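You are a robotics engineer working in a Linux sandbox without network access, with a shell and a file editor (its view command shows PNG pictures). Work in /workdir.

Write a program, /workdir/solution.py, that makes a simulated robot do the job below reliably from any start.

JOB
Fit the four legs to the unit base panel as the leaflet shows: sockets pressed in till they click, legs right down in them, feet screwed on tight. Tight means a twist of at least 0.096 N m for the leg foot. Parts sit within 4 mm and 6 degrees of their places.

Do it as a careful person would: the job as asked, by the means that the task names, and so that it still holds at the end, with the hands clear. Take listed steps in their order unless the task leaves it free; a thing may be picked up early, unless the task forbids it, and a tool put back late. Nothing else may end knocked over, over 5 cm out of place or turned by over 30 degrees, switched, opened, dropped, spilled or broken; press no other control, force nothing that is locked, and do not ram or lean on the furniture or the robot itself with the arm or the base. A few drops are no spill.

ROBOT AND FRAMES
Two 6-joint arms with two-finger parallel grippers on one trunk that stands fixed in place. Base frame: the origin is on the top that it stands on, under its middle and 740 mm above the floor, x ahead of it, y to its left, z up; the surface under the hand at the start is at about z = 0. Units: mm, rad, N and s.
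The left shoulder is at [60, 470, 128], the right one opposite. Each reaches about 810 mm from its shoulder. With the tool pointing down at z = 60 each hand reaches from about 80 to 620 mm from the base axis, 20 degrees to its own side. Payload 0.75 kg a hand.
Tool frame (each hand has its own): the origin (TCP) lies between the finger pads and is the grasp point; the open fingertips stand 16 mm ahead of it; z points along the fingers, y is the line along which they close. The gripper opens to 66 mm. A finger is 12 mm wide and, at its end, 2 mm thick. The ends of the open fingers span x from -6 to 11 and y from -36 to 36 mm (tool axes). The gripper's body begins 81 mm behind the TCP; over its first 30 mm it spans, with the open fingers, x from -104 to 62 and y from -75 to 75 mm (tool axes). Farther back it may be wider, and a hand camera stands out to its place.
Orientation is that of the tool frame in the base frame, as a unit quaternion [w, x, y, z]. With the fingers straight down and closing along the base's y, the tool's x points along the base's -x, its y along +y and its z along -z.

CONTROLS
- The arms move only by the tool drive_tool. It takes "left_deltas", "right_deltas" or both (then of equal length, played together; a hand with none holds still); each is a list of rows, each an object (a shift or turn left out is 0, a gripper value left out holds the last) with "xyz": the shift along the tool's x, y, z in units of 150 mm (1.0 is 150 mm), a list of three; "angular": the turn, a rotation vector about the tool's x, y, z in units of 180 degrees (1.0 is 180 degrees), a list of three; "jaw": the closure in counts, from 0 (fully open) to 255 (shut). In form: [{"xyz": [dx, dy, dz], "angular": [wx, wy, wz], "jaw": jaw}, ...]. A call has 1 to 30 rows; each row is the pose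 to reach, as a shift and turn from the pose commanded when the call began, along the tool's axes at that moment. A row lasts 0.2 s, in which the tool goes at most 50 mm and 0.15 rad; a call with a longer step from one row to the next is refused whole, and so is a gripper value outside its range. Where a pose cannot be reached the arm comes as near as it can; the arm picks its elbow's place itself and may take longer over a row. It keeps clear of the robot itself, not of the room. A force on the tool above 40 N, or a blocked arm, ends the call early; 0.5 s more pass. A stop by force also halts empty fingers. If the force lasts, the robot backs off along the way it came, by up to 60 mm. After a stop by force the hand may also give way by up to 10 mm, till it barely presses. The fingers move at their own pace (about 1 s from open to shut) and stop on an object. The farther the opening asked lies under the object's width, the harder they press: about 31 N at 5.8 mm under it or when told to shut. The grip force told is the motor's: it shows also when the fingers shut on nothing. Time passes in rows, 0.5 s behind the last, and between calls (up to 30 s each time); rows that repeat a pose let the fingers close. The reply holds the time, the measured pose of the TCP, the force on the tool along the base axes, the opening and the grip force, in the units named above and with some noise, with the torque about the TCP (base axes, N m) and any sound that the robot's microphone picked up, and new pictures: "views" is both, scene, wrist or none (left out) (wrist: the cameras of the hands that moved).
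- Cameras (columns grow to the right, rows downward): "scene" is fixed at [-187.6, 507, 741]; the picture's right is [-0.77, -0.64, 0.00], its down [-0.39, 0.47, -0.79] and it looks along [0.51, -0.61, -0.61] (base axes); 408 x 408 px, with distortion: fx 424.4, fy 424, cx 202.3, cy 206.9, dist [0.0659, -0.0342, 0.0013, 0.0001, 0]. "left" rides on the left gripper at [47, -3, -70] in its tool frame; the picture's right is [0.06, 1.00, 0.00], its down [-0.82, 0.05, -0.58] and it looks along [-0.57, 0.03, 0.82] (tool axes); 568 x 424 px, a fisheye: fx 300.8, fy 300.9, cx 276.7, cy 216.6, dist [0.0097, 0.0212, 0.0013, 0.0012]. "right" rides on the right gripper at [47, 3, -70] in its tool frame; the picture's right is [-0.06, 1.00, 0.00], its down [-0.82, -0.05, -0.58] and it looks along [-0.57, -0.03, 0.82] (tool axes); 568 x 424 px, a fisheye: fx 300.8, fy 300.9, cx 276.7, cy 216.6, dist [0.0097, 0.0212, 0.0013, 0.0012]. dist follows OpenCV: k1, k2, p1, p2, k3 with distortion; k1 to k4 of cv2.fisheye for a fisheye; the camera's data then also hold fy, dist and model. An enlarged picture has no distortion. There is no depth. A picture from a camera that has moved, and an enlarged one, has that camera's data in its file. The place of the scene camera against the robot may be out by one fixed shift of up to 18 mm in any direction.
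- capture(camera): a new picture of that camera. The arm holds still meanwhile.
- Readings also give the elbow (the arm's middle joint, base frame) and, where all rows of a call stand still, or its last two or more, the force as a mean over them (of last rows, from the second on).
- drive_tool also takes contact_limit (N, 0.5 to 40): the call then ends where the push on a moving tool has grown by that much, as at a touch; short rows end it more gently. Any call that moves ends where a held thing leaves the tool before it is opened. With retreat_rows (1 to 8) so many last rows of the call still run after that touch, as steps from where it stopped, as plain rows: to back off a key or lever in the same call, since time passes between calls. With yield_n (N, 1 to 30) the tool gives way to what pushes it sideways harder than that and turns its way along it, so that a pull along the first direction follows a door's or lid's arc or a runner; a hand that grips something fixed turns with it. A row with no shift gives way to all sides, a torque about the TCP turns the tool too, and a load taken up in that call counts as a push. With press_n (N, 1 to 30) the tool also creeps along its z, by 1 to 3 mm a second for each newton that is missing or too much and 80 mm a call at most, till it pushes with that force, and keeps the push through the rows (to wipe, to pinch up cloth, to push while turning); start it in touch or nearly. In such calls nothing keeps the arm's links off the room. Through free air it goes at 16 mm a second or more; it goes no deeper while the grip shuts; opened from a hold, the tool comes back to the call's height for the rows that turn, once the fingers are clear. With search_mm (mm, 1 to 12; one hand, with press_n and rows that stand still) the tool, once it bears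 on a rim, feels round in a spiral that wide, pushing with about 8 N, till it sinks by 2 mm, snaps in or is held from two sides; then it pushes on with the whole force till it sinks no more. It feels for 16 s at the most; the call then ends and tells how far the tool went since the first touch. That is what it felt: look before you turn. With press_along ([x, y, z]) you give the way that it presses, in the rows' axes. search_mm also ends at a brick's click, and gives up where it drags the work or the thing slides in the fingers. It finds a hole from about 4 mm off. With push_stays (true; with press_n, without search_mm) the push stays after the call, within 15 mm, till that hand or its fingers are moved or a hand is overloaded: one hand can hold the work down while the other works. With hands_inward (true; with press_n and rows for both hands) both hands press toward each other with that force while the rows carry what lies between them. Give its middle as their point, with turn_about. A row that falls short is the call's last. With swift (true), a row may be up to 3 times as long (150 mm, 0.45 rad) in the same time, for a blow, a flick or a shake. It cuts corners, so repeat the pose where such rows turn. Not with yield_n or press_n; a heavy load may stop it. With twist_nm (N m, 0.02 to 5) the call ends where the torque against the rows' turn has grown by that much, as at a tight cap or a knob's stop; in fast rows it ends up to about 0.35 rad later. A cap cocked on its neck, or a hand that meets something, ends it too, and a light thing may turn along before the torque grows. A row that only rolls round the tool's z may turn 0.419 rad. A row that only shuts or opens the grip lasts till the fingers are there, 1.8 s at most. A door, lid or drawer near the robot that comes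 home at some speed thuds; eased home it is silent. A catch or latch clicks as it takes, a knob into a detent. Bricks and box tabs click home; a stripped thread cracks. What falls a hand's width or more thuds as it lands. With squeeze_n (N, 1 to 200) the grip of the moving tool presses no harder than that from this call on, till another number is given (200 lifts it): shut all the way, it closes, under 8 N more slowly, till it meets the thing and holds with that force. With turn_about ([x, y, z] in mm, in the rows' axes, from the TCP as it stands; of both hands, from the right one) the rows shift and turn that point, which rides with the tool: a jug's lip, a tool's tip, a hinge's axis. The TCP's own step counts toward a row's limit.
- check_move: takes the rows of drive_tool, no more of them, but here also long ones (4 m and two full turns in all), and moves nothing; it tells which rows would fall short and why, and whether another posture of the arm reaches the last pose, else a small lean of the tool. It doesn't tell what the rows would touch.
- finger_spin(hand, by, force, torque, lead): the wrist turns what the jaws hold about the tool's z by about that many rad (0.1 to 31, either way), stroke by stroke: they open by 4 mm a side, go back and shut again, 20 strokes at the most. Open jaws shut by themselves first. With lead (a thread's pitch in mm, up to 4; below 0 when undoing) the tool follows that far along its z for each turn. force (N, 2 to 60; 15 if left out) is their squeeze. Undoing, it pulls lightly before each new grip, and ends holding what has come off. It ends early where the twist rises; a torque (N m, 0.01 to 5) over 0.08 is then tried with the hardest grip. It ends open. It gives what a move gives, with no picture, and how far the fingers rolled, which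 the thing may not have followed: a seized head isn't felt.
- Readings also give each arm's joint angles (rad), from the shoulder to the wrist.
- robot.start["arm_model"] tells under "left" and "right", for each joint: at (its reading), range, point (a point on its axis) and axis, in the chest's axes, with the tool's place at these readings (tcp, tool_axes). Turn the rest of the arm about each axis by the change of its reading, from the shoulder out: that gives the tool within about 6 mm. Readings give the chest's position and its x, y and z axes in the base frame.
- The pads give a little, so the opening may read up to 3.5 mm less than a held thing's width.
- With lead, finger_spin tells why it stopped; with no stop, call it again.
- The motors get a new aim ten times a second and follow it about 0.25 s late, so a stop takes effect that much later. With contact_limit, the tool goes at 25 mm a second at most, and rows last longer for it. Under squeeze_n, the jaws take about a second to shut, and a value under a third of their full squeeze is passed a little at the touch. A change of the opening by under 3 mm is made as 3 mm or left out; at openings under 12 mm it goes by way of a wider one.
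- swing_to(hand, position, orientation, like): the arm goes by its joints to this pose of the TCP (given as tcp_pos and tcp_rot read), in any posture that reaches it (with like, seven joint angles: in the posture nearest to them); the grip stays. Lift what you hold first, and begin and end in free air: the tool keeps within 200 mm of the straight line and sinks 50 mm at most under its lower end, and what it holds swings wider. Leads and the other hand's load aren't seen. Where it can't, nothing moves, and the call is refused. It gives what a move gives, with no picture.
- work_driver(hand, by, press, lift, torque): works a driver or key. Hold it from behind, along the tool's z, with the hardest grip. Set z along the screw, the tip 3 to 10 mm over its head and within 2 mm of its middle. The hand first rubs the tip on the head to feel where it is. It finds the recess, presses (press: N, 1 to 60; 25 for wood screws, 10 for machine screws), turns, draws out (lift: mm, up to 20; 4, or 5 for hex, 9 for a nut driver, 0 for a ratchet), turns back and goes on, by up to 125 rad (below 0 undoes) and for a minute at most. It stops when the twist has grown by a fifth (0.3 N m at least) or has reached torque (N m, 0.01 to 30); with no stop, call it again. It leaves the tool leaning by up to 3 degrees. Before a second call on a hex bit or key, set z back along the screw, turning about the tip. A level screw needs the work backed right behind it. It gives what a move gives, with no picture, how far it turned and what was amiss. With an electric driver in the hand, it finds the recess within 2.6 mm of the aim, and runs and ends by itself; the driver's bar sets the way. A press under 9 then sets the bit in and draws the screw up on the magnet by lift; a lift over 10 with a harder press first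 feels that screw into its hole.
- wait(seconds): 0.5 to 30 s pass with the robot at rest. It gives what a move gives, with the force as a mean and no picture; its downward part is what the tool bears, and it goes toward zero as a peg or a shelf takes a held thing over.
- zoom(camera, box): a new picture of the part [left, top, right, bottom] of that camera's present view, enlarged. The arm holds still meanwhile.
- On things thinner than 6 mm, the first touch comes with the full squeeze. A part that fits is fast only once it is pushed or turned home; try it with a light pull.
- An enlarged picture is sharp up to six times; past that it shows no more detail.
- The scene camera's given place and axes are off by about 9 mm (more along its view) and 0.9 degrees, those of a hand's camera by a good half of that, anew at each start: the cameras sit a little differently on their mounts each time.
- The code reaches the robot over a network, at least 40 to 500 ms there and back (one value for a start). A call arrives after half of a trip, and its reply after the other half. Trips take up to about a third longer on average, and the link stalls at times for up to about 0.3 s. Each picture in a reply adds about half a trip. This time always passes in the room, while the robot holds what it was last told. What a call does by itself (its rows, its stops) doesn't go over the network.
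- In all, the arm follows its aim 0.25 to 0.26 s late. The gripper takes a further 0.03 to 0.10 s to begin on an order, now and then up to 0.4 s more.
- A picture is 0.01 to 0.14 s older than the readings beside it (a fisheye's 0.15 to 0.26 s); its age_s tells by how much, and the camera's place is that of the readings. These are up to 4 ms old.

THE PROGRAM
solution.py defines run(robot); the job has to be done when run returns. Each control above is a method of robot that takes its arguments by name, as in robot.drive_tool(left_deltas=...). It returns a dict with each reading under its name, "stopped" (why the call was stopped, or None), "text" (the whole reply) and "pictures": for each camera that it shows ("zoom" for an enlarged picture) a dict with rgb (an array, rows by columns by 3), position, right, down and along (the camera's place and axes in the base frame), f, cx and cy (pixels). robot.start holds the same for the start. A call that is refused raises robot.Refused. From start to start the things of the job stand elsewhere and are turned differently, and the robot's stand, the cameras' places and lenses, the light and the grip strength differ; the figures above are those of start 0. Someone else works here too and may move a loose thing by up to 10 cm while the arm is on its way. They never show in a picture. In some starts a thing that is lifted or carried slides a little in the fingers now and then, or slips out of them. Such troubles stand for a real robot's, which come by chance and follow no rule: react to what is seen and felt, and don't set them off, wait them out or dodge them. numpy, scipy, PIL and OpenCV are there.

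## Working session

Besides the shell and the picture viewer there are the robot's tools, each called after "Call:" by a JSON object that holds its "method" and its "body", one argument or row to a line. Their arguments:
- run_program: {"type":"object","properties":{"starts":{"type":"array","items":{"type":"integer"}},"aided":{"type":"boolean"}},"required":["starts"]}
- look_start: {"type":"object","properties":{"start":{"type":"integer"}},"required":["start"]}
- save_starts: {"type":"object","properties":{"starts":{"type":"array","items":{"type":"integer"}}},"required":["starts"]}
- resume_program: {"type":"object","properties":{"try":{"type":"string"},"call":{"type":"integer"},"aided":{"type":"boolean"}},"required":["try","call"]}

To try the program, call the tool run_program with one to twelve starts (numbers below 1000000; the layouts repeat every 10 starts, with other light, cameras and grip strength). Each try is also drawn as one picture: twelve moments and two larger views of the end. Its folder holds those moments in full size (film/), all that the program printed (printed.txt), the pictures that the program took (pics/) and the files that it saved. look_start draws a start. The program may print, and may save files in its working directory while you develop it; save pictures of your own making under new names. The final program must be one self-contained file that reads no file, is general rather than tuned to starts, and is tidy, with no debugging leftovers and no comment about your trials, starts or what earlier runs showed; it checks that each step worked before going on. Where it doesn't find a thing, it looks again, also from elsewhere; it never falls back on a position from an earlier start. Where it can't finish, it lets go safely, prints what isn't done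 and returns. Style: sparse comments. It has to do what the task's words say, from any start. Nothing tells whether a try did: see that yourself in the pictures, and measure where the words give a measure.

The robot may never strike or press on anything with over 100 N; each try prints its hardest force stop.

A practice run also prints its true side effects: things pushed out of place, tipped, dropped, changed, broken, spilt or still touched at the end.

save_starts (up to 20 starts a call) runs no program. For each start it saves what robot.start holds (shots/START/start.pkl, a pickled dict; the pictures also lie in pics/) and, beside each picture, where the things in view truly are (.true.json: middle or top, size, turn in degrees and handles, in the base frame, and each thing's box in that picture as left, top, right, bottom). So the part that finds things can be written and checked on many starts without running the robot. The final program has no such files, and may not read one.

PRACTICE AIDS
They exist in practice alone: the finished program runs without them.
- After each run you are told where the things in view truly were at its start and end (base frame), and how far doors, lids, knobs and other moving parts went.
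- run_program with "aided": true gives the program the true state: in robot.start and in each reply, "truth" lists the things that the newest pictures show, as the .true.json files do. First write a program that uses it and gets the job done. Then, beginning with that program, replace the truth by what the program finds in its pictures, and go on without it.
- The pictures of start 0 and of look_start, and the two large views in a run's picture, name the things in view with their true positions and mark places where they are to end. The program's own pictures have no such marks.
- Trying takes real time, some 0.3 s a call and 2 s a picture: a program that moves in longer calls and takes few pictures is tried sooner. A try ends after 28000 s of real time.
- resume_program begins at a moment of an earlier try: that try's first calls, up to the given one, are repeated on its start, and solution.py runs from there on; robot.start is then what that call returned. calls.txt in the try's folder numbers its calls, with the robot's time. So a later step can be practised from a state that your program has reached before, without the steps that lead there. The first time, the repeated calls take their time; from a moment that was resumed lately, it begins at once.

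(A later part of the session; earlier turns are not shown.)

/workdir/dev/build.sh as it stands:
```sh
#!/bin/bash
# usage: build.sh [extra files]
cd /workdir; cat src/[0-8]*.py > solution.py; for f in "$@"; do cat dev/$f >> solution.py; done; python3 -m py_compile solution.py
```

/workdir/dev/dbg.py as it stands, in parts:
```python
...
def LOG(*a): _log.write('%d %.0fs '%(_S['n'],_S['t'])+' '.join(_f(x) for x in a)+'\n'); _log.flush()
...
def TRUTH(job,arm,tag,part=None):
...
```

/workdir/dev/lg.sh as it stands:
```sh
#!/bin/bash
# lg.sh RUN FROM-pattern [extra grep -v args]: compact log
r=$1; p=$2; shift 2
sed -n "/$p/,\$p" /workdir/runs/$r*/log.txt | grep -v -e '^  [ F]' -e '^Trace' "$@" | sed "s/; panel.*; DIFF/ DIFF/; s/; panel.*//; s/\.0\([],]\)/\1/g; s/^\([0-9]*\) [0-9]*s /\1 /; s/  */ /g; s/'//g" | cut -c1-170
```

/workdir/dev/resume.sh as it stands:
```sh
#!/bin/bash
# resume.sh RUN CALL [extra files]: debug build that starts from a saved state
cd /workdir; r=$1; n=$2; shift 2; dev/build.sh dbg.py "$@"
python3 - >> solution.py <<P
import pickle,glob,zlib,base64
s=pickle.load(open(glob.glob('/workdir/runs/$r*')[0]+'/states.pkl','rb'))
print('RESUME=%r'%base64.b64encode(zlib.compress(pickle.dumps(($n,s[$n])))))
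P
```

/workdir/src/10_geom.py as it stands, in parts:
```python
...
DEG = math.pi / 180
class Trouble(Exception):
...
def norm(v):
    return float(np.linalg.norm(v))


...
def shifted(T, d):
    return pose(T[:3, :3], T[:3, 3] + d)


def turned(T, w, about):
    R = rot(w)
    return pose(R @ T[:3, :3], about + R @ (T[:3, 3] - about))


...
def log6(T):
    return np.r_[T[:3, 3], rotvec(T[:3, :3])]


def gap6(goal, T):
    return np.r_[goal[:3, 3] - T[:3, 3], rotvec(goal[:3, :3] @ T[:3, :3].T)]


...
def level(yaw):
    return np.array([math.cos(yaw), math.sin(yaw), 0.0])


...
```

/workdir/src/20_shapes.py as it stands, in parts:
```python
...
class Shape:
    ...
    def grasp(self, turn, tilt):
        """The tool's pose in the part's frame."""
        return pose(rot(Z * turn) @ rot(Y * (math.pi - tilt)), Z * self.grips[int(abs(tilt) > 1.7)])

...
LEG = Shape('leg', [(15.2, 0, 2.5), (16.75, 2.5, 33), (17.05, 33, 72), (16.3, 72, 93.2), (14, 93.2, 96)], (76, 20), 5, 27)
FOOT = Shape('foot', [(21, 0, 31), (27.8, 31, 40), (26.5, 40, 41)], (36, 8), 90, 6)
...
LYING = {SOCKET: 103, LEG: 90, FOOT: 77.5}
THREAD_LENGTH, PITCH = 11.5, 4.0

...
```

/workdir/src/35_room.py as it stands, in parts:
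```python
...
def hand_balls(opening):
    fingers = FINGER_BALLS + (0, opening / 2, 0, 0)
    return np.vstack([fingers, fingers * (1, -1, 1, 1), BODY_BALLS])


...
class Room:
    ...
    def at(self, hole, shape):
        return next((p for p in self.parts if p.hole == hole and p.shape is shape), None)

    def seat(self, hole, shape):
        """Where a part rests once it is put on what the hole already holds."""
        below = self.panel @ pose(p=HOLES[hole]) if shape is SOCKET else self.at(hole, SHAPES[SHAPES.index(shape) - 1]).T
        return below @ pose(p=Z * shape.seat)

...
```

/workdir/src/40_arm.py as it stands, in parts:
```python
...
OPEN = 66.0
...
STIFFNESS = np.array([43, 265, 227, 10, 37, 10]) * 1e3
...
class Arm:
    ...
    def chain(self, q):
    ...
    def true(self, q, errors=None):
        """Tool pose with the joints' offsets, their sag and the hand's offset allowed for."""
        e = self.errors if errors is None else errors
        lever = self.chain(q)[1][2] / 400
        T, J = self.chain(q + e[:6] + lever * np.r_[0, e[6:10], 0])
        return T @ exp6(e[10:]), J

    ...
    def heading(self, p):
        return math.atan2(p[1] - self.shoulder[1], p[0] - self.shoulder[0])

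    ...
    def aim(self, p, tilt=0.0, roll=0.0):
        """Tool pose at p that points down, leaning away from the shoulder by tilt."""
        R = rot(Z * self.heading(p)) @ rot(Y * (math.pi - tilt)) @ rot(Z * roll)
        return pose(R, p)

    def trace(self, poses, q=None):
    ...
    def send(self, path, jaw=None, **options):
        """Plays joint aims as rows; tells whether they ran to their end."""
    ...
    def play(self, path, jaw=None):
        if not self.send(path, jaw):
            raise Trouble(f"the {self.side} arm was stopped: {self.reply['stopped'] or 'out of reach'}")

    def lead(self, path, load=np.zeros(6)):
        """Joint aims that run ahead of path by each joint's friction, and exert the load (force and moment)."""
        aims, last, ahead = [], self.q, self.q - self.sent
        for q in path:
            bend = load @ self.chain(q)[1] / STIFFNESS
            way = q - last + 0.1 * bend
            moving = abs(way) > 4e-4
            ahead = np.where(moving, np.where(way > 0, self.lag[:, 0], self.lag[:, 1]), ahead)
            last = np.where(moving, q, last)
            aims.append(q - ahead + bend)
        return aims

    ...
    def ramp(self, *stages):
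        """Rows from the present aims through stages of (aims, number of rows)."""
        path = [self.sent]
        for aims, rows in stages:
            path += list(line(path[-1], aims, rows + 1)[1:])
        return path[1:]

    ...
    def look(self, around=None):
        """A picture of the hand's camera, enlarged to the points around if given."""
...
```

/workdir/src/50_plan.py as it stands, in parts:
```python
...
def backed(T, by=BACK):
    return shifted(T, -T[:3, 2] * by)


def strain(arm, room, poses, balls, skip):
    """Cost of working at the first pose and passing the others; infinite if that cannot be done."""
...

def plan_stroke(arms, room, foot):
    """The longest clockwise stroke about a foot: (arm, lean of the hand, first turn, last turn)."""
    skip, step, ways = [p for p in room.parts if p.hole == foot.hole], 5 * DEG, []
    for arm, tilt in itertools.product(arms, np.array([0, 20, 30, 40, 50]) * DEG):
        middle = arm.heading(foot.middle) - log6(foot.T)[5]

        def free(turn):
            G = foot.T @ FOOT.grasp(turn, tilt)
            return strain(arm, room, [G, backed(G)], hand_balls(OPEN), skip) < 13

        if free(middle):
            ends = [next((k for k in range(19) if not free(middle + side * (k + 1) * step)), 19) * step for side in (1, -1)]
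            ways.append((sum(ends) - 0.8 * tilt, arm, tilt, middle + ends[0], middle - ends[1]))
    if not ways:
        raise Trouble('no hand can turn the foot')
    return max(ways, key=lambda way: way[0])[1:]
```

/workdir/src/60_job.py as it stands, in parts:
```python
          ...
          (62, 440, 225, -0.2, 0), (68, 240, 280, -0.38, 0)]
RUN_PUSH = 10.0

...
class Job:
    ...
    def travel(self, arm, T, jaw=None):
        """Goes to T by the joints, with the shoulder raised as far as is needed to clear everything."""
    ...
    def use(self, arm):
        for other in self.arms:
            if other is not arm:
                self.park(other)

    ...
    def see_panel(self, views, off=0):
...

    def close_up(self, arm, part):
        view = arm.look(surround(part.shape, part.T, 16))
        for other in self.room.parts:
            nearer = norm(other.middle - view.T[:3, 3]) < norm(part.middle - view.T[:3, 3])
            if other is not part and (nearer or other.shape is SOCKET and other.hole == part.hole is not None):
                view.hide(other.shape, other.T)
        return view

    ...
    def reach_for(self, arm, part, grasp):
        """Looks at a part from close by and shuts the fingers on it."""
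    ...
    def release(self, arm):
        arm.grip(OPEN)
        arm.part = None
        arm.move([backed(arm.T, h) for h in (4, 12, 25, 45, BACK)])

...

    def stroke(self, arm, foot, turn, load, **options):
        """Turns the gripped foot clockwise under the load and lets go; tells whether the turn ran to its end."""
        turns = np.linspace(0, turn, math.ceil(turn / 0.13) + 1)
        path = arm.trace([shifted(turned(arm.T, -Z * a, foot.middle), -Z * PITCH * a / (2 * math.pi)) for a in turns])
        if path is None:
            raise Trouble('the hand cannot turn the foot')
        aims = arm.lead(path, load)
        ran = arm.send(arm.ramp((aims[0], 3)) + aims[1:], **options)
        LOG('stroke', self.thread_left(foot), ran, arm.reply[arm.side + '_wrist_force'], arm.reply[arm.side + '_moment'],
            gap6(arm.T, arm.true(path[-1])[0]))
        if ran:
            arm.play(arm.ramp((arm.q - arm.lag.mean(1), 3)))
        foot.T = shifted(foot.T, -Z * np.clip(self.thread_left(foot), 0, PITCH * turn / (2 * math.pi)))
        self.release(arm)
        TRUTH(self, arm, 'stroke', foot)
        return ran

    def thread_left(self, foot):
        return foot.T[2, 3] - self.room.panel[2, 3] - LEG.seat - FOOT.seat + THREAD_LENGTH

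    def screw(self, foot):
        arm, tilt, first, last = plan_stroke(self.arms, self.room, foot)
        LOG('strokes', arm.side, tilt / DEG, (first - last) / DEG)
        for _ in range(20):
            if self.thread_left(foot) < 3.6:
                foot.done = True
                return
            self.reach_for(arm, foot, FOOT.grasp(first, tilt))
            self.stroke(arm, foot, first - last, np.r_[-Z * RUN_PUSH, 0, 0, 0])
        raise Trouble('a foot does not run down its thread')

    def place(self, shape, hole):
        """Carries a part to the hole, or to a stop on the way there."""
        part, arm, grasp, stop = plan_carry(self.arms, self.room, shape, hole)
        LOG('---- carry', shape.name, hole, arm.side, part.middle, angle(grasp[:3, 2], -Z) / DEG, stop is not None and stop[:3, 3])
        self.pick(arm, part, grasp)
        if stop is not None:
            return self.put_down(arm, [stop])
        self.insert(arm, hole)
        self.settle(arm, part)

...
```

```bash
cd /workdir; cat > dev/t3.py <<'E'
def diff(job,foot):
    t=job.robot.capture(camera='scene')['truth']
    y={x['name'].split()[-1]:x for x in t if norm((np.array(x['centre'])-foot.middle)[:2])<30 or 'panel' in x['name']}
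    return 'D %d leg %d t%d sock %d pan %s'%((y['foot']['yaw']-y['leg']['yaw'])%360,y['leg']['yaw'],y['leg']['tilt'],y['socket']['yaw'],y['panel']['centre'][:2])
def curve(job,foot,P,F,steps,start=95,tilt=0,tiltM=0,sign=1):
    room=job.room; arm=job.arms[0]; mid=arm.heading(foot.middle)-log6(foot.T)[5]
    job.reach_for(arm,foot,FOOT.grasp(mid+start*DEG,tilt*DEG))
    side=np.cross(Z,level(arm.heading(foot.middle))); side*=np.sign(side@(room.panel[:3,3]-foot.middle))*sign
    load=np.r_[side*F-Z*P,np.cross(Z,side)*tiltM]
    turns=[0]; ends=[]
    for s in steps:
        turns+=list(np.linspace(turns[-1],turns[-1]+s,math.ceil(s/7)+1)[1:]); ends.append(len(turns))
    T0=arm.T; aims=arm.lead(arm.trace([turned(arm.T,-Z*a*DEG,foot.middle) for a in turns]),load)
    LOG('== curve',foot.hole,P,F,tiltM); ran=arm.send(arm.ramp((aims[0],4)))
    for a,b in zip([1]+ends,ends):
        if ran: ran=arm.send(aims[a:b]); LOG('%d'%turns[b-1],'Mz',arm.reply['right_moment'][2],'q6 %.1f'%((arm.sent-arm.q)[5]*1e3),'F1 %.1f'%((arm.sent-arm.q)[0]*43e3/norm((foot.middle-arm.shoulder)[:2])),diff(job,foot))
    if ran: arm.play(arm.ramp((arm.q-arm.lag.mean(1),3)))
    job.release(arm); LOG('after',diff(job,foot))
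def MAIN(job):
    curve(job,job.room.at(2,FOOT),10,2.5,[60,40,15,10]+[4]*12)
    curve(job,job.room.at(0,FOOT),10,0,[60,40,15,10]+[4]*12)
E
dev/resume.sh 019 1197 t3.py
```

```text
(no output)
```

Call:
{"method": "resume_program", "body": {
  "try": "019_start0",
  "call": 1197,
  "aided": true
}}

```text
start 0: the program ran to its end; ended at 1784 s after 97 calls; force stops 0; side effects: none; picture: runs/020_start0/film.png
truly, at the start (base frame, mm): unit leg middle [376.0, -496.0, 48.0], turned 143.0 degrees; unit leg middle [270.0, -415.0, 48.0], turned -88.0 degrees; unit leg middle [475.0, -380.0, 48.0], turned -103.0 degrees; unit leg middle [568.0, -394.0, 48.0], turned -180.0 degrees; leg socket middle [439.0, 293.0, 22.0], turned 123.0 degrees; leg foot middle [417.0, -670.0, 21.0], turned -141.0 degrees; leg socket middle [501.0, 120.0, 22.0], turned 113.0 degrees; leg foot middle [149.0, -296.0, 21.0], turned -32.0 degrees; leg socket middle [274.0, 215.0, 22.0], turned -89.0 degrees; leg foot middle [493.0, -486.0, 21.0], turned -34.0 degrees; leg socket middle [338.0, 138.0, 28.0], turned -90.0 degrees; leg foot middle [689.0, -534.0, 21.0], turned 80.0 degrees; unit base panel middle [400.0, -150.0, 9.0], turned -90.0 degrees
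truly, at the end (base frame, mm): unit leg middle [316.0, -288.0, 71.0], turned 127.0 degrees; unit leg middle [475.0, -288.0, 71.0], turned -119.0 degrees; unit leg middle [316.0, -8.0, 71.0], turned -64.0 degrees; unit leg middle [476.0, -7.0, 71.0], turned -157.0 degrees; leg socket middle [316.0, -288.0, 28.0], turned 78.0 degrees; leg foot middle [475.0, -288.0, 122.0], turned -131.0 degrees; leg socket middle [476.0, -8.0, 28.0], turned 102.0 degrees; leg foot middle [316.0, -288.0, 122.0], turned -87.0 degrees; leg socket middle [476.0, -288.0, 28.0], turned 16.0 degrees; leg foot middle [316.0, -8.0, 122.0], turned 80.0 degrees; leg socket middle [316.0, -8.0, 28.0], turned -103.0 degrees; leg foot middle [476.0, -7.0, 122.0], turned 135.0 degrees; unit base panel middle [396.0, -148.0, 9.0], turned -90.0 degrees; leaflet middle [698.0, -135.0, 133.0], turned -89.0 degrees
calls 1294 t 1783.4 missing 0
```

```bash
cd /workdir; dev/lg.sh 020 curve | cut -d' ' -f2-
```

```text
== curve 2 10 2.50 0
60 Mz 0.09 q6 9.3 F1 2.1 D 76 leg -93 t5 sock 22 pan [396, -148]
100 Mz 0.08 q6 6.5 F1 1.9 D 37 leg -94 t5 sock 22 pan [396, -148]
115 Mz 0.10 q6 6.0 F1 1.9 D 22 leg -94 t5 sock 22 pan [396, -148]
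125 Mz 0.16 q6 10.6 F1 1.7 D 12 leg -94 t6 sock 22 pan [396, -148]
129 Mz 0.18 q6 13.1 F1 1.6 D 9 leg -95 t6 sock 22 pan [396, -148]
133 Mz 0.20 q6 16.7 F1 1.6 D 6 leg -95 t6 sock 22 pan [396, -148]
137 Mz 0.23 q6 20.8 F1 1.7 D 3 leg -96 t6 sock 22 pan [396, -148]
141 Mz 0.28 q6 21.0 F1 1.6 D 0 leg -97 t6 sock 22 pan [396, -148]
145 Mz 0.25 q6 22.6 F1 1.6 D 356 leg -98 t6 sock 22 pan [396, -147]
149 Mz 0.20 q6 22.6 F1 1.6 D 354 leg -100 t6 sock 21 pan [396, -147]
153 Mz 0.30 q6 28.2 F1 1.6 D 353 leg -102 t6 sock 21 pan [396, -147]
157 Mz 0.12 q6 12.3 F1 1.7 D 349 leg -103 t6 sock 21 pan [396, -147]
161 Mz 0.33 q6 30.9 F1 1.7 D 348 leg -106 t6 sock 20 pan [396, -147]
165 Mz 0.49 q6 34.7 F1 1.7 D 348 leg -110 t6 sock 19 pan [396, -147]
169 Mz 0.37 q6 32.1 F1 1.7 D 348 leg -114 t6 sock 18 pan [396, -147]
173 Mz 0.46 q6 41.7 F1 1.7 D 349 leg -118 t6 sock 16 pan [396, -147]
after D 348 leg -119 t0 sock 16 pan [396, -147]
see foot 83 1.00 [-2.9 2. -0.2 -0. 0.1 0. ]
at [-0.3 0.1 -0.2 -0.1 -0.2 -0. ]
== curve 0 10 0 0
60 Mz 0.01 q6 5.7 F1 0.1 D 229 leg 157 t1 sock 79 pan [396, -147]
100 Mz 0.05 q6 12.3 F1 0.5 D 191 leg 155 t1 sock 79 pan [396, -147]
115 Mz 0.01 q6 7.4 F1 0.0 D 177 leg 154 t1 sock 79 pan [396, -147]
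125 Mz 0.10 q6 13.8 F1 0.2 D 168 leg 153 t1 sock 79 pan [396, -147]
129 Mz 0.05 q6 13.1 F1 0.4 D 164 leg 153 t1 sock 79 pan [396, -147]
133 Mz 0.12 q6 16.5 F1 0.0 D 161 leg 152 t2 sock 79 pan [396, -147]
137 Mz 0.07 q6 13.8 F1 -0.3 D 158 leg 151 t2 sock 79 pan [396, -147]
141 Mz 0.08 q6 11.9 F1 -0.5 D 155 leg 150 t2 sock 79 pan [396, -147]
145 Mz 0.13 q6 12.5 F1 -0.2 D 153 leg 148 t2 sock 79 pan [396, -147]
149 Mz 0.15 q6 15.2 F1 -0.2 D 151 leg 146 t2 sock 79 pan [396, -147]
153 Mz 0.15 q6 13.6 F1 -0.3 D 149 leg 144 t2 sock 79 pan [396, -147]
157 Mz 0.12 q6 15.1 F1 -0.3 D 148 leg 141 t2 sock 78 pan [396, -147]
161 Mz 0.11 q6 13.1 F1 -0.4 D 147 leg 138 t2 sock 78 pan [396, -148]
165 Mz 0.15 q6 17.4 F1 -0.2 D 147 leg 134 t2 sock 78 pan [396, -148]
169 Mz 0.11 q6 13.7 F1 -0.4 D 146 leg 131 t2 sock 78 pan [396, -148]
173 Mz 0.13 q6 9.9 F1 -0.6 D 146 leg 127 t2 sock 78 pan [396, -148]
after D 146 leg 127 t0 sock 78 pan [396, -148]
```

```bash
cd /workdir; python3 - <<'E'
p='src/50_plan.py'; s=open(p).read()
a=s.index("def plan_stroke")
s=s[:a]+'''def jam(arm, room, foot):
    """The side to which the arm bears on a foot so that the leg binds in its socket, and the lean that this gives."""
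    side = np.cross(Z, level(arm.heading(foot.middle)))
    side *= np.sign(side @ (room.panel[:3, 3] - foot.middle))
    return side, turned(np.eye(4), np.cross(Z, side) * LEG_PLAY, room.seat(foot.hole, LEG)[:3, 3])


def plan_stroke(arms, room, foot):
    """The longest clockwise stroke about a foot: (arm, lean of the hand, first turn, last turn)."""
    skip, step, ways = [p for p in room.parts if p.hole == foot.hole], 5 * DEG, []
    for arm, tilt in itertools.product(arms, np.array([0, 20, 30, 40, 50]) * DEG):
        middle, lean = arm.heading(foot.middle) - log6(foot.T)[5], jam(arm, room, foot)[1]

        def free(turn):
            G = foot.T @ FOOT.grasp(turn, tilt)
            return strain(arm, room, [G, backed(G), lean @ G], hand_balls(OPEN), skip) < 13

        if free(middle):
            ends = [next((k for k in range(19) if not free(middle + side * (k + 1) * step)), 19) * step for side in (1, -1)]
            ways.append((sum(ends) - 0.8 * tilt, arm, tilt, middle + ends[0], middle - ends[1]))
    if not ways:
        raise Trouble('no hand can turn the foot')
    return max(ways, key=lambda way: way[0])[1:]
'''
open(p,'w').write(s)
p='src/20_shapes.py'; s=open(p).read()
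s=s.replace("THREAD_LENGTH, PITCH = 11.5, 4.0","THREAD_LENGTH, PITCH, LEG_PLAY = 11.5, 4.0, 5 * DEG")
open(p,'w').write(s)
p='src/60_job.py'; s=open(p).read()
a=s.index("    def stroke"); b=s.index("    def thread_left")
s=s[:a]+'''    def stroke(self, arm, foot, turn, sideways=0.0, **options):
        """Turns the gripped foot clockwise and lets go; tells whether the turn ran to its end.

        The leg is free to spin in its socket, so the hand bears down on it, and sideways for more twist.
        """
        side, lean = jam(arm, self.room, foot) if sideways else (X, np.eye(4))
        turns = np.linspace(0, turn, math.ceil(turn / 0.13) + 1)
        path = arm.trace([lean @ shifted(turned(arm.T, -Z * a, foot.middle), -Z * PITCH * a / (2 * math.pi)) for a in turns])
        if path is None:
            raise Trouble('the hand cannot turn the foot')
        aims = arm.lead(path, side * sideways - Z * PUSH)
        arm.play(arm.ramp((aims[0], 4)))
        m0 = arm.reply[arm.side + '_moment']
        ran = arm.send(aims[1:], **options)
        LOG('stroke', self.thread_left(foot), sideways, ran, m0[2], arm.reply[arm.side + '_moment'][2],
            'F1 %.1f' % ((arm.sent - arm.q)[0] * 43e3 / norm((foot.middle - arm.shoulder)[:2])), gap6(arm.T, arm.true(path[-1])[0]))
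        if ran:
            arm.play(arm.ramp((arm.q - arm.lag.mean(1), 3)))
        foot.T = shifted(foot.T, -Z * np.clip(self.thread_left(foot), 0, PITCH * turn / (2 * math.pi)))
        self.release(arm)
        TRUTH(self, arm, 'stroke', foot)
        return ran

'''+s[b:]
s=s.replace("self.stroke(arm, foot, first - last, np.r_[-Z * RUN_PUSH, 0, 0, 0])","self.stroke(arm, foot, first - last)")
s=s.replace("RUN_PUSH = 10.0","PUSH = 10.0")
open(p,'w').write(s)
p='src/40_arm.py'; s=open(p).read()
s=s.replace('''    def lead(self, path, load=np.zeros(6)):
        """Joint aims that run ahead of path by each joint's friction, and exert the load (force and moment)."""''','''    def lead(self, path, force=np.zeros(3)):
        """Joint aims that run ahead of path by each joint's friction, and exert the force."""''')
s=s.replace("bend = load @ self.chain(q)[1] / STIFFNESS","bend = force @ self.chain(q)[1][:3] / STIFFNESS")
open(p,'w').write(s)
E
cat > dev/t4.py <<'E'
def MAIN(job):
    for hole in (0,1,2,3):
        foot=job.room.at(hole,FOOT); arm,tilt,first,last=plan_stroke(job.arms,job.room,foot)
        LOG('strokes',hole,arm.side,tilt/DEG,(first-last)/DEG); mid=(first+last)/2
        for k in range(4 if hole in(0,2) else 3):
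            job.reach_for(arm,foot,FOOT.grasp(mid+40*DEG,tilt)); job.stroke(arm,foot,80*DEG,2.0,twist_nm=0.14)
E
dev/resume.sh 019 1197 t4.py
```

```text
(no output)
```

Call:
{"method": "resume_program", "body": {
  "try": "019_start0",
  "call": 1197,
  "aided": true
}}

```text
start 0: the program ran to its end; ended at 1845 s after 123 calls; force stops 0; side effects: none; picture: runs/021_start0/film.png
truly, at the start (base frame, mm): unit leg middle [376.0, -496.0, 48.0], turned 143.0 degrees; unit leg middle [270.0, -415.0, 48.0], turned -88.0 degrees; unit leg middle [475.0, -380.0, 48.0], turned -103.0 degrees; unit leg middle [568.0, -394.0, 48.0], turned -180.0 degrees; leg socket middle [439.0, 293.0, 22.0], turned 123.0 degrees; leg foot middle [417.0, -670.0, 21.0], turned -141.0 degrees; leg socket middle [501.0, 120.0, 22.0], turned 113.0 degrees; leg foot middle [149.0, -296.0, 21.0], turned -32.0 degrees; leg socket middle [274.0, 215.0, 22.0], turned -89.0 degrees; leg foot middle [493.0, -486.0, 21.0], turned -34.0 degrees; leg socket middle [338.0, 138.0, 28.0], turned -90.0 degrees; leg foot middle [689.0, -534.0, 21.0], turned 80.0 degrees; unit base panel middle [400.0, -150.0, 9.0], turned -90.0 degrees
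truly, at the end (base frame, mm): unit leg middle [305.0, -290.0, 71.0], turned 133.0 degrees; unit leg middle [463.0, -309.0, 71.0], turned -101.0 degrees; unit leg middle [339.0, -11.0, 71.0], turned -76.0 degrees; unit leg middle [498.0, -31.0, 71.0], turned -164.0 degrees; leg socket middle [304.0, -289.0, 28.0], turned 70.0 degrees; leg foot middle [463.0, -309.0, 123.0], turned 37.0 degrees; leg socket middle [497.0, -31.0, 28.0], turned 95.0 degrees; leg foot middle [305.0, -290.0, 122.0], turned -88.0 degrees; leg socket middle [463.0, -309.0, 28.0], turned 15.0 degrees; leg foot middle [339.0, -11.0, 122.0], turned 0.0 degrees; leg socket middle [339.0, -11.0, 28.0], turned -114.0 degrees; leg foot middle [498.0, -31.0, 122.0], turned 128.0 degrees; unit base panel middle [401.0, -160.0, 9.0], turned -97.0 degrees; leaflet middle [698.0, -135.0, 133.0], turned -89.0 degrees
da fit: fit.count * (1 if fit is fits[0] else 0.85)))
    ~~~~~~~~~~~^^^^^^^^^^^^^^^^^^^^^^^^^^^^^^^^^^^^^^^^^^^^^^^^^^^^^^^^^^^^^^^^^^^^^^^^^^^^^^
  File "solution.py", line 1192, in accept
    raise Trouble(f'a {part.shape.name} is not where it was')
<run_path>.Trouble: a foot is not where it was

calls 1320 t 1844.9 missing 0
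```

```bash
cd /workdir; grep -v -e ' at ' -e 'see foot' runs/021*/log.txt | sed 's/truth stroke foot.*; leg/leg/; s/; socket \[[^]]*\]/ sock/; s/  */ /g; s/^[0-9]* [0-9]*s //; s/drive_tool stopped in//; s/; the commanded.*//' | cut -c1-130
```

```text
strokes 0 right 0.00 190.00
stroke 3.46 2.00 True 0.01 0.10 F1 2.2 [-7.1 5.4 0.4 2. 1.2 -0.1]
leg [310, -284, 71] y153 t0 sock y78 t0; panel [393, -145, 9] y-91 t0; DIFF 210
stroke 2.89 2.00 True 0.02 0.06 F1 2.6 [-5.3 4. 1.1 1.7 0.9 -0.1]
leg [302, -278, 71] y144 t0 sock y75 t0; panel [388, -141, 9] y-92 t0; DIFF 138
!  row 3 (right hand): the torque grew by the amount asked
stroke 0.75 2.00 False -0.07 -0.18 F1 0.0 [-0.7 0.7 2.2 -2.9 4.3 72.8]
leg [302, -277, 71] y142 t0 sock y75 t0; panel [387, -141, 9] y-93 t0; DIFF 139
!  row 3 (right hand): the torque grew by the amount asked
stroke 1.16 2.00 False -0.11 -0.19 F1 0.0 [-3.5 2.9 3.5 -2.2 4.3 72.2]
leg [296, -273, 71] y137 t0 sock y73 t0; panel [384, -138, 9] y-94 t0; DIFF 139
strokes 1 right 20.00 170.00
stroke 3.40 2.00 True -0.09 0.22 F1 -0.8 [ 4.7 -5.1 -0.2 -0.5 0.1 -0.4]
leg [324, 1, 71] y-79 t0 sock y-110 t0; panel [392, -146, 9] y-95 t0; DIFF 75
!  row 2 (right hand): the torque grew by the amount asked
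stroke 2.19 2.00 False -0.04 -0.11 F1 0.0 [ 2.1 -6.4 2.6 2.3 -4.3 79.5]
leg [332, -5, 71] y-77 t0 sock y-112 t0; panel [397, -153, 9] y-96 t0; DIFF 75
!  row 2 (right hand): the torque grew by the amount asked
stroke 1.89 2.00 False -0.07 -0.17 F1 0.0 [ 1.6 -7.6 3.3 2.4 -4.5 79.2]
leg [339, -11, 71] y-76 t0 sock y-114 t0; panel [401, -160, 9] y-97 t0; DIFF 76
strokes 2 right 0.00 190.00
Traceback (most recent call last):
 File "solution.py", line 1520, in run
 try: (MAIN or Job.work)(job)
 ~~~~~~~~~~~~~~~~~~^^^^^
 File "solution.py", line 1530, in MAIN
 job.reach_for(arm,foot,FOOT.grasp(mid+40*DEG,tilt)); job.stroke(arm,foot,80*DEG,2.0,twist_nm=0.14)
 ~~~~~~~~~~~~~^^^^^^^^^^^^^^^^^^^^^^^^^^^^^^^^^^^^^^
 File "solution.py", line 1221, in reach_for
 self.see_part(arm, part, 8, 2 if level_part else 4, 0.01 if level_part else 0.1)
 ~~~~~~~~~~~~~^^^^^^^^^^^^^^^^^^^^^^^^^^^^^^^^^^^^^^^^^^^^^^^^^^^^^^^^^^^^^^^^^^^
 File "solution.py", line 1199, in see_part
 self.accept(part, max(fits, key=lambda fit: fit.count * (1 if fit is fits[0] else 0.85)))
 ~~~~~~~~~~~^^^^^^^^^^^^^^^^^^^^^^^^^^^^^^^^^^^^^^^^^^^^^^^^^^^^^^^^^^^^^^^^^^^^^^^^^^^^^^
 File "solution.py", line 1192, in accept
 raise Trouble(f'a {part.shape.name} is not where it was')
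<run_path>.Trouble: a foot is not where it was
```

```bash
cd /workdir; python3 - <<'E'
p='src/60_job.py'; s=open(p).read()
s=s.replace("def stroke(self, arm, foot, turn, sideways=0.0, **options):","def stroke(self, arm, foot, turn, push, sideways=0.0, **options):")
s=s.replace("side * sideways - Z * PUSH","side * sideways - Z * push")
s=s.replace("self.stroke(arm, foot, first - last)","self.stroke(arm, foot, first - last, PUSH)")
s=s.replace("LOG('stroke', self.thread_left(foot), sideways, ran, m0[2], arm.reply[arm.side + '_moment'][2],","LOG('stroke', self.thread_left(foot), push, sideways, ran, m0[2], arm.reply[arm.side + '_moment'][2], 'q6 %.0f' % ((arm.sent - arm.q)[5] * 1e3),")
s=s.replace('''    def close_up(self''','''    def check_panel(self):
        """Looks down on the whole panel, which may have slid."""
        arm, middle = self.arms[0], self.room.panel[:3, 3]
        self.use(arm)
        self.travel(arm, arm.aim(middle * (1, 1, 0) + level(arm.heading(middle)) * 30 + Z * 250, -0.1))
        views = [arm.look()]
        if not self.see_panel(views, 40):
            raise Trouble('the panel is not where it was')
        return views

    def close_up(self''')
open(p,'w').write(s)
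E
cat > dev/t4.py <<'E'
def MAIN(job):
    for hole in (0,2,1,3):
        foot=job.room.at(hole,FOOT); arm,tilt,first,last=plan_stroke(job.arms,job.room,foot)
        LOG('strokes',hole,arm.side,tilt/DEG,(first-last)/DEG); mid=(first+last)/2
        if hole<3:
            job.reach_for(arm,foot,FOOT.grasp(first,tilt)); job.stroke(arm,foot,first-last,10)
        job.reach_for(arm,foot,FOOT.grasp(mid+25*DEG,tilt)); job.stroke(arm,foot,50*DEG,13,1.5)
        job.reach_for(arm,foot,FOOT.grasp(mid+25*DEG,tilt)); job.stroke(arm,foot,50*DEG,13,1.5,twist_nm=0.14)
        job.check_panel()
E
dev/resume.sh 019 1197 t4.py
cat > dev/st.sh <<'E'
grep -v -e ' at ' -e 'see foot' -e '^  [ F]' /workdir/runs/$1*/log.txt | sed -n "/${2:-strokes}/,\$p" | sed 's/truth stroke foot.*; leg \[[^]]*\]/leg/; s/; socket \[[^]]*\]/ sock/; s/  */ /g; s/^[0-9]* [0-9]*s //; s/drive_tool stopped in//; s/; the commanded.*//; s/ t0//g' | cut -c1-130
E
chmod +x dev/st.sh
```

```text
(no output)
```

Call:
{"method": "resume_program", "body": {
  "try": "019_start0",
  "call": 1197,
  "aided": true
}}

```text
start 0: the program ran to its end; ended at 1762 s after 52 calls; force stops 0; side effects: none; picture: runs/022_start0/film.png
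truly, at the start (base frame, mm): unit leg middle [376.0, -496.0, 48.0], turned 143.0 degrees; unit leg middle [270.0, -415.0, 48.0], turned -88.0 degrees; unit leg middle [475.0, -380.0, 48.0], turned -103.0 degrees; unit leg middle [568.0, -394.0, 48.0], turned -180.0 degrees; leg socket middle [439.0, 293.0, 22.0], turned 123.0 degrees; leg foot middle [417.0, -670.0, 21.0], turned -141.0 degrees; leg socket middle [501.0, 120.0, 22.0], turned 113.0 degrees; leg foot middle [149.0, -296.0, 21.0], turned -32.0 degrees; leg socket middle [274.0, 215.0, 22.0], turned -89.0 degrees; leg foot middle [493.0, -486.0, 21.0], turned -34.0 degrees; leg socket middle [338.0, 138.0, 28.0], turned -90.0 degrees; leg foot middle [689.0, -534.0, 21.0], turned 80.0 degrees; unit base panel middle [400.0, -150.0, 9.0], turned -90.0 degrees
truly, at the end (base frame, mm): unit leg middle [318.0, -289.0, 71.0], turned 64.0 degrees; unit leg middle [478.0, -288.0, 71.0], turned -94.0 degrees; unit leg middle [317.0, -9.0, 71.0], turned -64.0 degrees; unit leg middle [477.0, -8.0, 71.0], turned -156.0 degrees; leg socket middle [318.0, -289.0, 28.0], turned 74.0 degrees; leg foot middle [478.0, -288.0, 123.0], turned 44.0 degrees; leg socket middle [477.0, -8.0, 28.0], turned 102.0 degrees; leg foot middle [318.0, -289.0, 122.0], turned -157.0 degrees; leg socket middle [478.0, -288.0, 28.0], turned 22.0 degrees; leg foot middle [317.0, -9.0, 122.0], turned 81.0 degrees; leg socket middle [317.0, -9.0, 28.0], turned -103.0 degrees; leg foot middle [477.0, -8.0, 122.0], turned 135.0 degrees; unit base panel middle [397.0, -149.0, 9.0], turned -90.0 degrees; leaflet middle [698.0, -135.0, 133.0], turned -89.0 degrees
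ading(middle)) * 30 + Z * 250, -0.1))
    ~~~~~~~~~~~^^^^^^^^^^^^^^^^^^^^^^^^^^^^^^^^^^^^^^^^^^^^^^^^^^^^^^^^^^^^^^^^^^^^^^^^^^^^^^^^^^^^
  File "solution.py", line 1075, in travel
    raise Trouble(f'the {arm.side} arm cannot reach that far')
<run_path>.Trouble: the right arm cannot reach that far

calls 1249 t 1761.6 missing 0
```

```bash
cd /workdir; dev/st.sh 022
```

```text
strokes 0 right 0.00 190.00
stroke 3.43 10 0.00 True 0.00 0.13 q6 15 F1 -0.4 [-1.3 2. 0.2 0.2 -0.3 1. ]
leg y113 sock y78; panel [398, -149, 9] y-90; DIFF 144
stroke 1.43 13 1.50 True -0.01 0.42 q6 28 F1 2.9 [-0.6 -0.5 0.7 0.4 0.3 0.7]
leg y68 sock y74; panel [397, -149, 9] y-90; DIFF 135
!  row 3 (right hand): the torque grew by the amount asked
stroke 1.65 13 1.50 False -0.05 -0.15 q6 0 F1 0.0 [ 0.1 -0.5 1.5 -1.7 3. 46.4]
leg y64 sock y74; panel [397, -149, 9] y-90; DIFF 139
Traceback (most recent call last):
<run_path>.Trouble: the right arm cannot reach that far
```

```bash
cd /workdir; python3 - <<'E'
p='src/60_job.py'; s=open(p).read()
a=s.index("    def check_panel"); b=s.index("    def close_up")
s=s[:a]+s[b:]
a=s.index("    def stroke"); b=s.index("    def place(")
s=s[:a]+'''    def stroke(self, arm, foot, turn, force, lean=np.eye(4), twist=None):
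        """Turns the gripped foot clockwise, bearing on it with force, and lets go; tells whether the twist was felt."""
        turns = np.linspace(0, turn, math.ceil(turn / 0.13) + 1)
        path = arm.trace([lean @ shifted(turned(arm.T, -Z * a, foot.middle), -Z * PITCH * a / (2 * math.pi)) for a in turns])
        if path is None:
            raise Trouble('the hand cannot turn the foot')
        aims, felt = arm.lead(path, force), False
        if twist:
            arm.play(arm.ramp((aims[0], 4)))
            felt = not arm.send(aims[1:5], twist_nm=twist) and 'torque' in (arm.reply['stopped'] or '')
            # The hand springs back at such a stop, so the stroke goes on behind it.
            aims = aims[4:]
        arm.play(arm.ramp((aims[0], 3)) + aims[1:])
        LOG('stroke', self.thread_left(foot), force, felt, arm.reply[arm.side + '_moment'][2], 'q6 %.0f' % ((arm.sent - arm.q)[5] * 1e3),
            'F1 %.1f' % ((arm.sent - arm.q)[0] * 43e3 / norm((foot.middle - arm.shoulder)[:2])), gap6(arm.T, arm.true(path[-1])[0])[:3])
        arm.play(arm.ramp((arm.q - arm.lag.mean(1), 3)))
        foot.T = shifted(foot.T, -Z * np.clip(self.thread_left(foot), 0, PITCH * turn / (2 * math.pi)))
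        self.release(arm)
        TRUTH(self, arm, 'stroke', foot)
        return felt

    def thread_left(self, foot):
        return foot.T[2, 3] - self.room.panel[2, 3] - LEG.seat - FOOT.seat + THREAD_LENGTH

    def screw(self, foot):
        """The leg is free to spin in its socket: a push holds it while the foot runs down, a sideways load binds it for the twist."""
        arm, tilt, first, last = plan_stroke(self.arms, self.room, foot)
        LOG('strokes', foot.hole, arm.side, tilt / DEG, (first - last) / DEG)
        ahead, tries = THREAD_LENGTH + 0.5, 0
        for _ in range(30):
            ahead = np.clip(ahead, self.thread_left(foot) - 4, self.thread_left(foot) + 1.5)
            if ahead > 0:
                self.reach_for(arm, foot, FOOT.grasp(first, tilt))
                self.stroke(arm, foot, first - last, -Z * 10)
                ahead -= 0.95 * PITCH * (first - last) / (2 * math.pi)
            elif tries < 6:
                turn = min(first - last, 60 * DEG)
                self.reach_for(arm, foot, FOOT.grasp((first + last + turn) / 2, tilt))
                side, lean = binding(arm, self.room, foot)
                foot.done = self.stroke(arm, foot, turn, side * (1.5 + 0.1 * tries) - Z * (13 + 0.6 * tries), lean, TWIST)
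                if foot.done:
                    return
                tries += 1
        raise Trouble('a foot does not get tight')

'''+s[b:]
s=s.replace("PUSH = 10.0\n","TWIST = 0.13\n")
open(p,'w').write(s)
p='src/50_plan.py'; s=open(p).read()
s=s.replace("def jam(","def binding(").replace("jam(arm","binding(arm")
s=s.replace("room.seat(foot.hole, LEG)[:3, 3])","foot.T[:3, 3] - Z * (FOOT.seat - THREAD_LENGTH))")
open(p,'w').write(s)
E
cat > dev/t4.py <<'E'
def MAIN(job):
    for hole in (3,2,1,0): job.screw(job.room.at(hole,FOOT))
E
dev/resume.sh 019 1197 t4.py
```

```text
(no output)
```

Call:
{"method": "resume_program", "body": {
  "try": "019_start0",
  "call": 1197,
  "aided": true
}}

```text
start 0: the program ran to its end; ended at 2130 s after 274 calls; force stops 0; side effects: none; picture: runs/023_start0/film.png
truly, at the start (base frame, mm): unit leg middle [376.0, -496.0, 48.0], turned 143.0 degrees; unit leg middle [270.0, -415.0, 48.0], turned -88.0 degrees; unit leg middle [475.0, -380.0, 48.0], turned -103.0 degrees; unit leg middle [568.0, -394.0, 48.0], turned -180.0 degrees; leg socket middle [439.0, 293.0, 22.0], turned 123.0 degrees; leg foot middle [417.0, -670.0, 21.0], turned -141.0 degrees; leg socket middle [501.0, 120.0, 22.0], turned 113.0 degrees; leg foot middle [149.0, -296.0, 21.0], turned -32.0 degrees; leg socket middle [274.0, 215.0, 22.0], turned -89.0 degrees; leg foot middle [493.0, -486.0, 21.0], turned -34.0 degrees; leg socket middle [338.0, 138.0, 28.0], turned -90.0 degrees; leg foot middle [689.0, -534.0, 21.0], turned 80.0 degrees; unit base panel middle [400.0, -150.0, 9.0], turned -90.0 degrees
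truly, at the end (base frame, mm): unit leg middle [311.0, -281.0, 71.0], turned 40.0 degrees; unit leg middle [471.0, -281.0, 71.0], turned 148.0 degrees; unit leg middle [311.0, 0.0, 71.0], turned 152.0 degrees; unit leg middle [472.0, -1.0, 71.0], turned 128.0 degrees; leg socket middle [311.0, -281.0, 28.0], turned 72.0 degrees; leg foot middle [471.0, -281.0, 122.0], turned 136.0 degrees; leg socket middle [472.0, -1.0, 28.0], turned 83.0 degrees; leg foot middle [311.0, -281.0, 122.0], turned 176.0 degrees; leg socket middle [471.0, -281.0, 28.0], turned 13.0 degrees; leg foot middle [311.0, 0.0, 122.0], turned -133.0 degrees; leg socket middle [312.0, -1.0, 28.0], turned -111.0 degrees; leg foot middle [472.0, -1.0, 122.0], turned 49.0 degrees; unit base panel middle [391.0, -141.0, 9.0], turned -90.0 degrees; leaflet middle [698.0, -135.0, 133.0], turned -89.0 degrees
calls 1471 t 2129.1 missing 0
```

```bash
cd /workdir; dev/st.sh 023
```

```text
strokes 3 right 50.00 130.00
stroke 1.51 [ -0. -0. -10.] False 0.34 q6 17 F1 1.3 [-6.9 2.4 -3. ]
leg y88 sock y98; panel [398, -149, 9] y-90; DIFF 280
stroke 1.41 [ -0. -0. -10.] False 0.25 q6 27 F1 1.4 [-5.8 0.2 1.7]
leg y-41 sock y95; panel [398, -149, 9] y-90; DIFF 280
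stroke 1.44 [ -0. -0. -10.] False 0.28 q6 22 F1 1.3 [-6.1 1.4 1.2]
leg y-171 sock y91; panel [398, -149, 9] y-90; DIFF 280
!  row 2 (right hand): the torque grew by the amount asked
stroke 1.19 [ 1.1 -1. -13. ] True 0.49 q6 48 F1 -0.8 [-3.6 -1.9 1.3]
leg y129 sock y84; panel [397, -150, 9] y-90; DIFF 280
strokes 2 right 0.00 190.00
stroke 3.63 [ -0. -0. -10.] False 0.14 q6 15 F1 -0.1 [ 0.2 1.8 -0.7]
leg y-146 sock y21; panel [397, -150, 9] y-90; DIFF 0
stroke 0.81 [ -0. -0. -10.] False 0.11 q6 9 F1 -0.1 [-0.4 0.9 2.1]
leg y27 sock y20; panel [397, -150, 9] y-90; DIFF 357
stroke 0.75 [ -0. -0. -10.] False 0.16 q6 15 F1 -0.2 [-0.6 1.3 1.1]
leg y-163 sock y17; panel [397, -150, 9] y-90; DIFF 357
!  row 3 (right hand): the torque grew by the amount asked
stroke 0.31 [ -0.6 1.4 -13. ] True 0.30 q6 37 F1 1.8 [-5.2 5.1 1.3]
leg y148 sock y13; panel [392, -141, 9] y-90; DIFF 348
strokes 1 right 20.00 170.00
stroke 3.14 [ -0. -0. -10.] False 0.28 q6 8 F1 0.9 [-4.9 2.9 0.9]
leg y-177 sock y-104; panel [392, -141, 9] y-90; DIFF 87
stroke 2.50 [ -0. -0. -10.] False 0.27 q6 11 F1 1.1 [-3. 2.6 1.7]
leg y12 sock y-104; panel [392, -141, 9] y-90; DIFF 87
stroke 2.58 [ -0. -0. -10.] False 0.26 q6 7 F1 0.9 [-4.6 2.7 1.6]
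leg y-153 sock y-106; panel [392, -141, 9] y-90; DIFF 81
!  row 3 (right hand): the torque grew by the amount asked
stroke 2.16 [ 1.3 -0.7 -13. ] True 0.23 q6 24 F1 -1.2 [-3.8 -0.9 1.5]
leg y152 sock y-111; panel [392, -141, 9] y-90; DIFF 76
strokes 0 right 0.00 190.00
stroke 3.63 [ -0. -0. -10.] False 0.10 q6 14 F1 -0.4 [-2. 1.2 -0.3]
leg y109 sock y79; panel [392, -141, 9] y-90; DIFF 148
stroke 1.87 [ -0. -0. -10.] False 0.12 q6 13 F1 -0.0 [-0.9 0.7 1.8]
leg y-81 sock y78; panel [392, -141, 9] y-90; DIFF 147
stroke 1.77 [ -0. -0. -10.] False 0.11 q6 10 F1 -0.5 [-1.1 1.5 1.9]
leg y92 sock y77; panel [392, -141, 9] y-90; DIFF 144
!  row 3 (right hand): the torque grew by the amount asked
stroke 0.79 [ -0.9 1.2 -13. ] True 0.33 q6 50 F1 2.9 [-0.8 -0.2 1.4]
leg y40 sock y72; panel [391, -141, 9] y-90; DIFF 136
```

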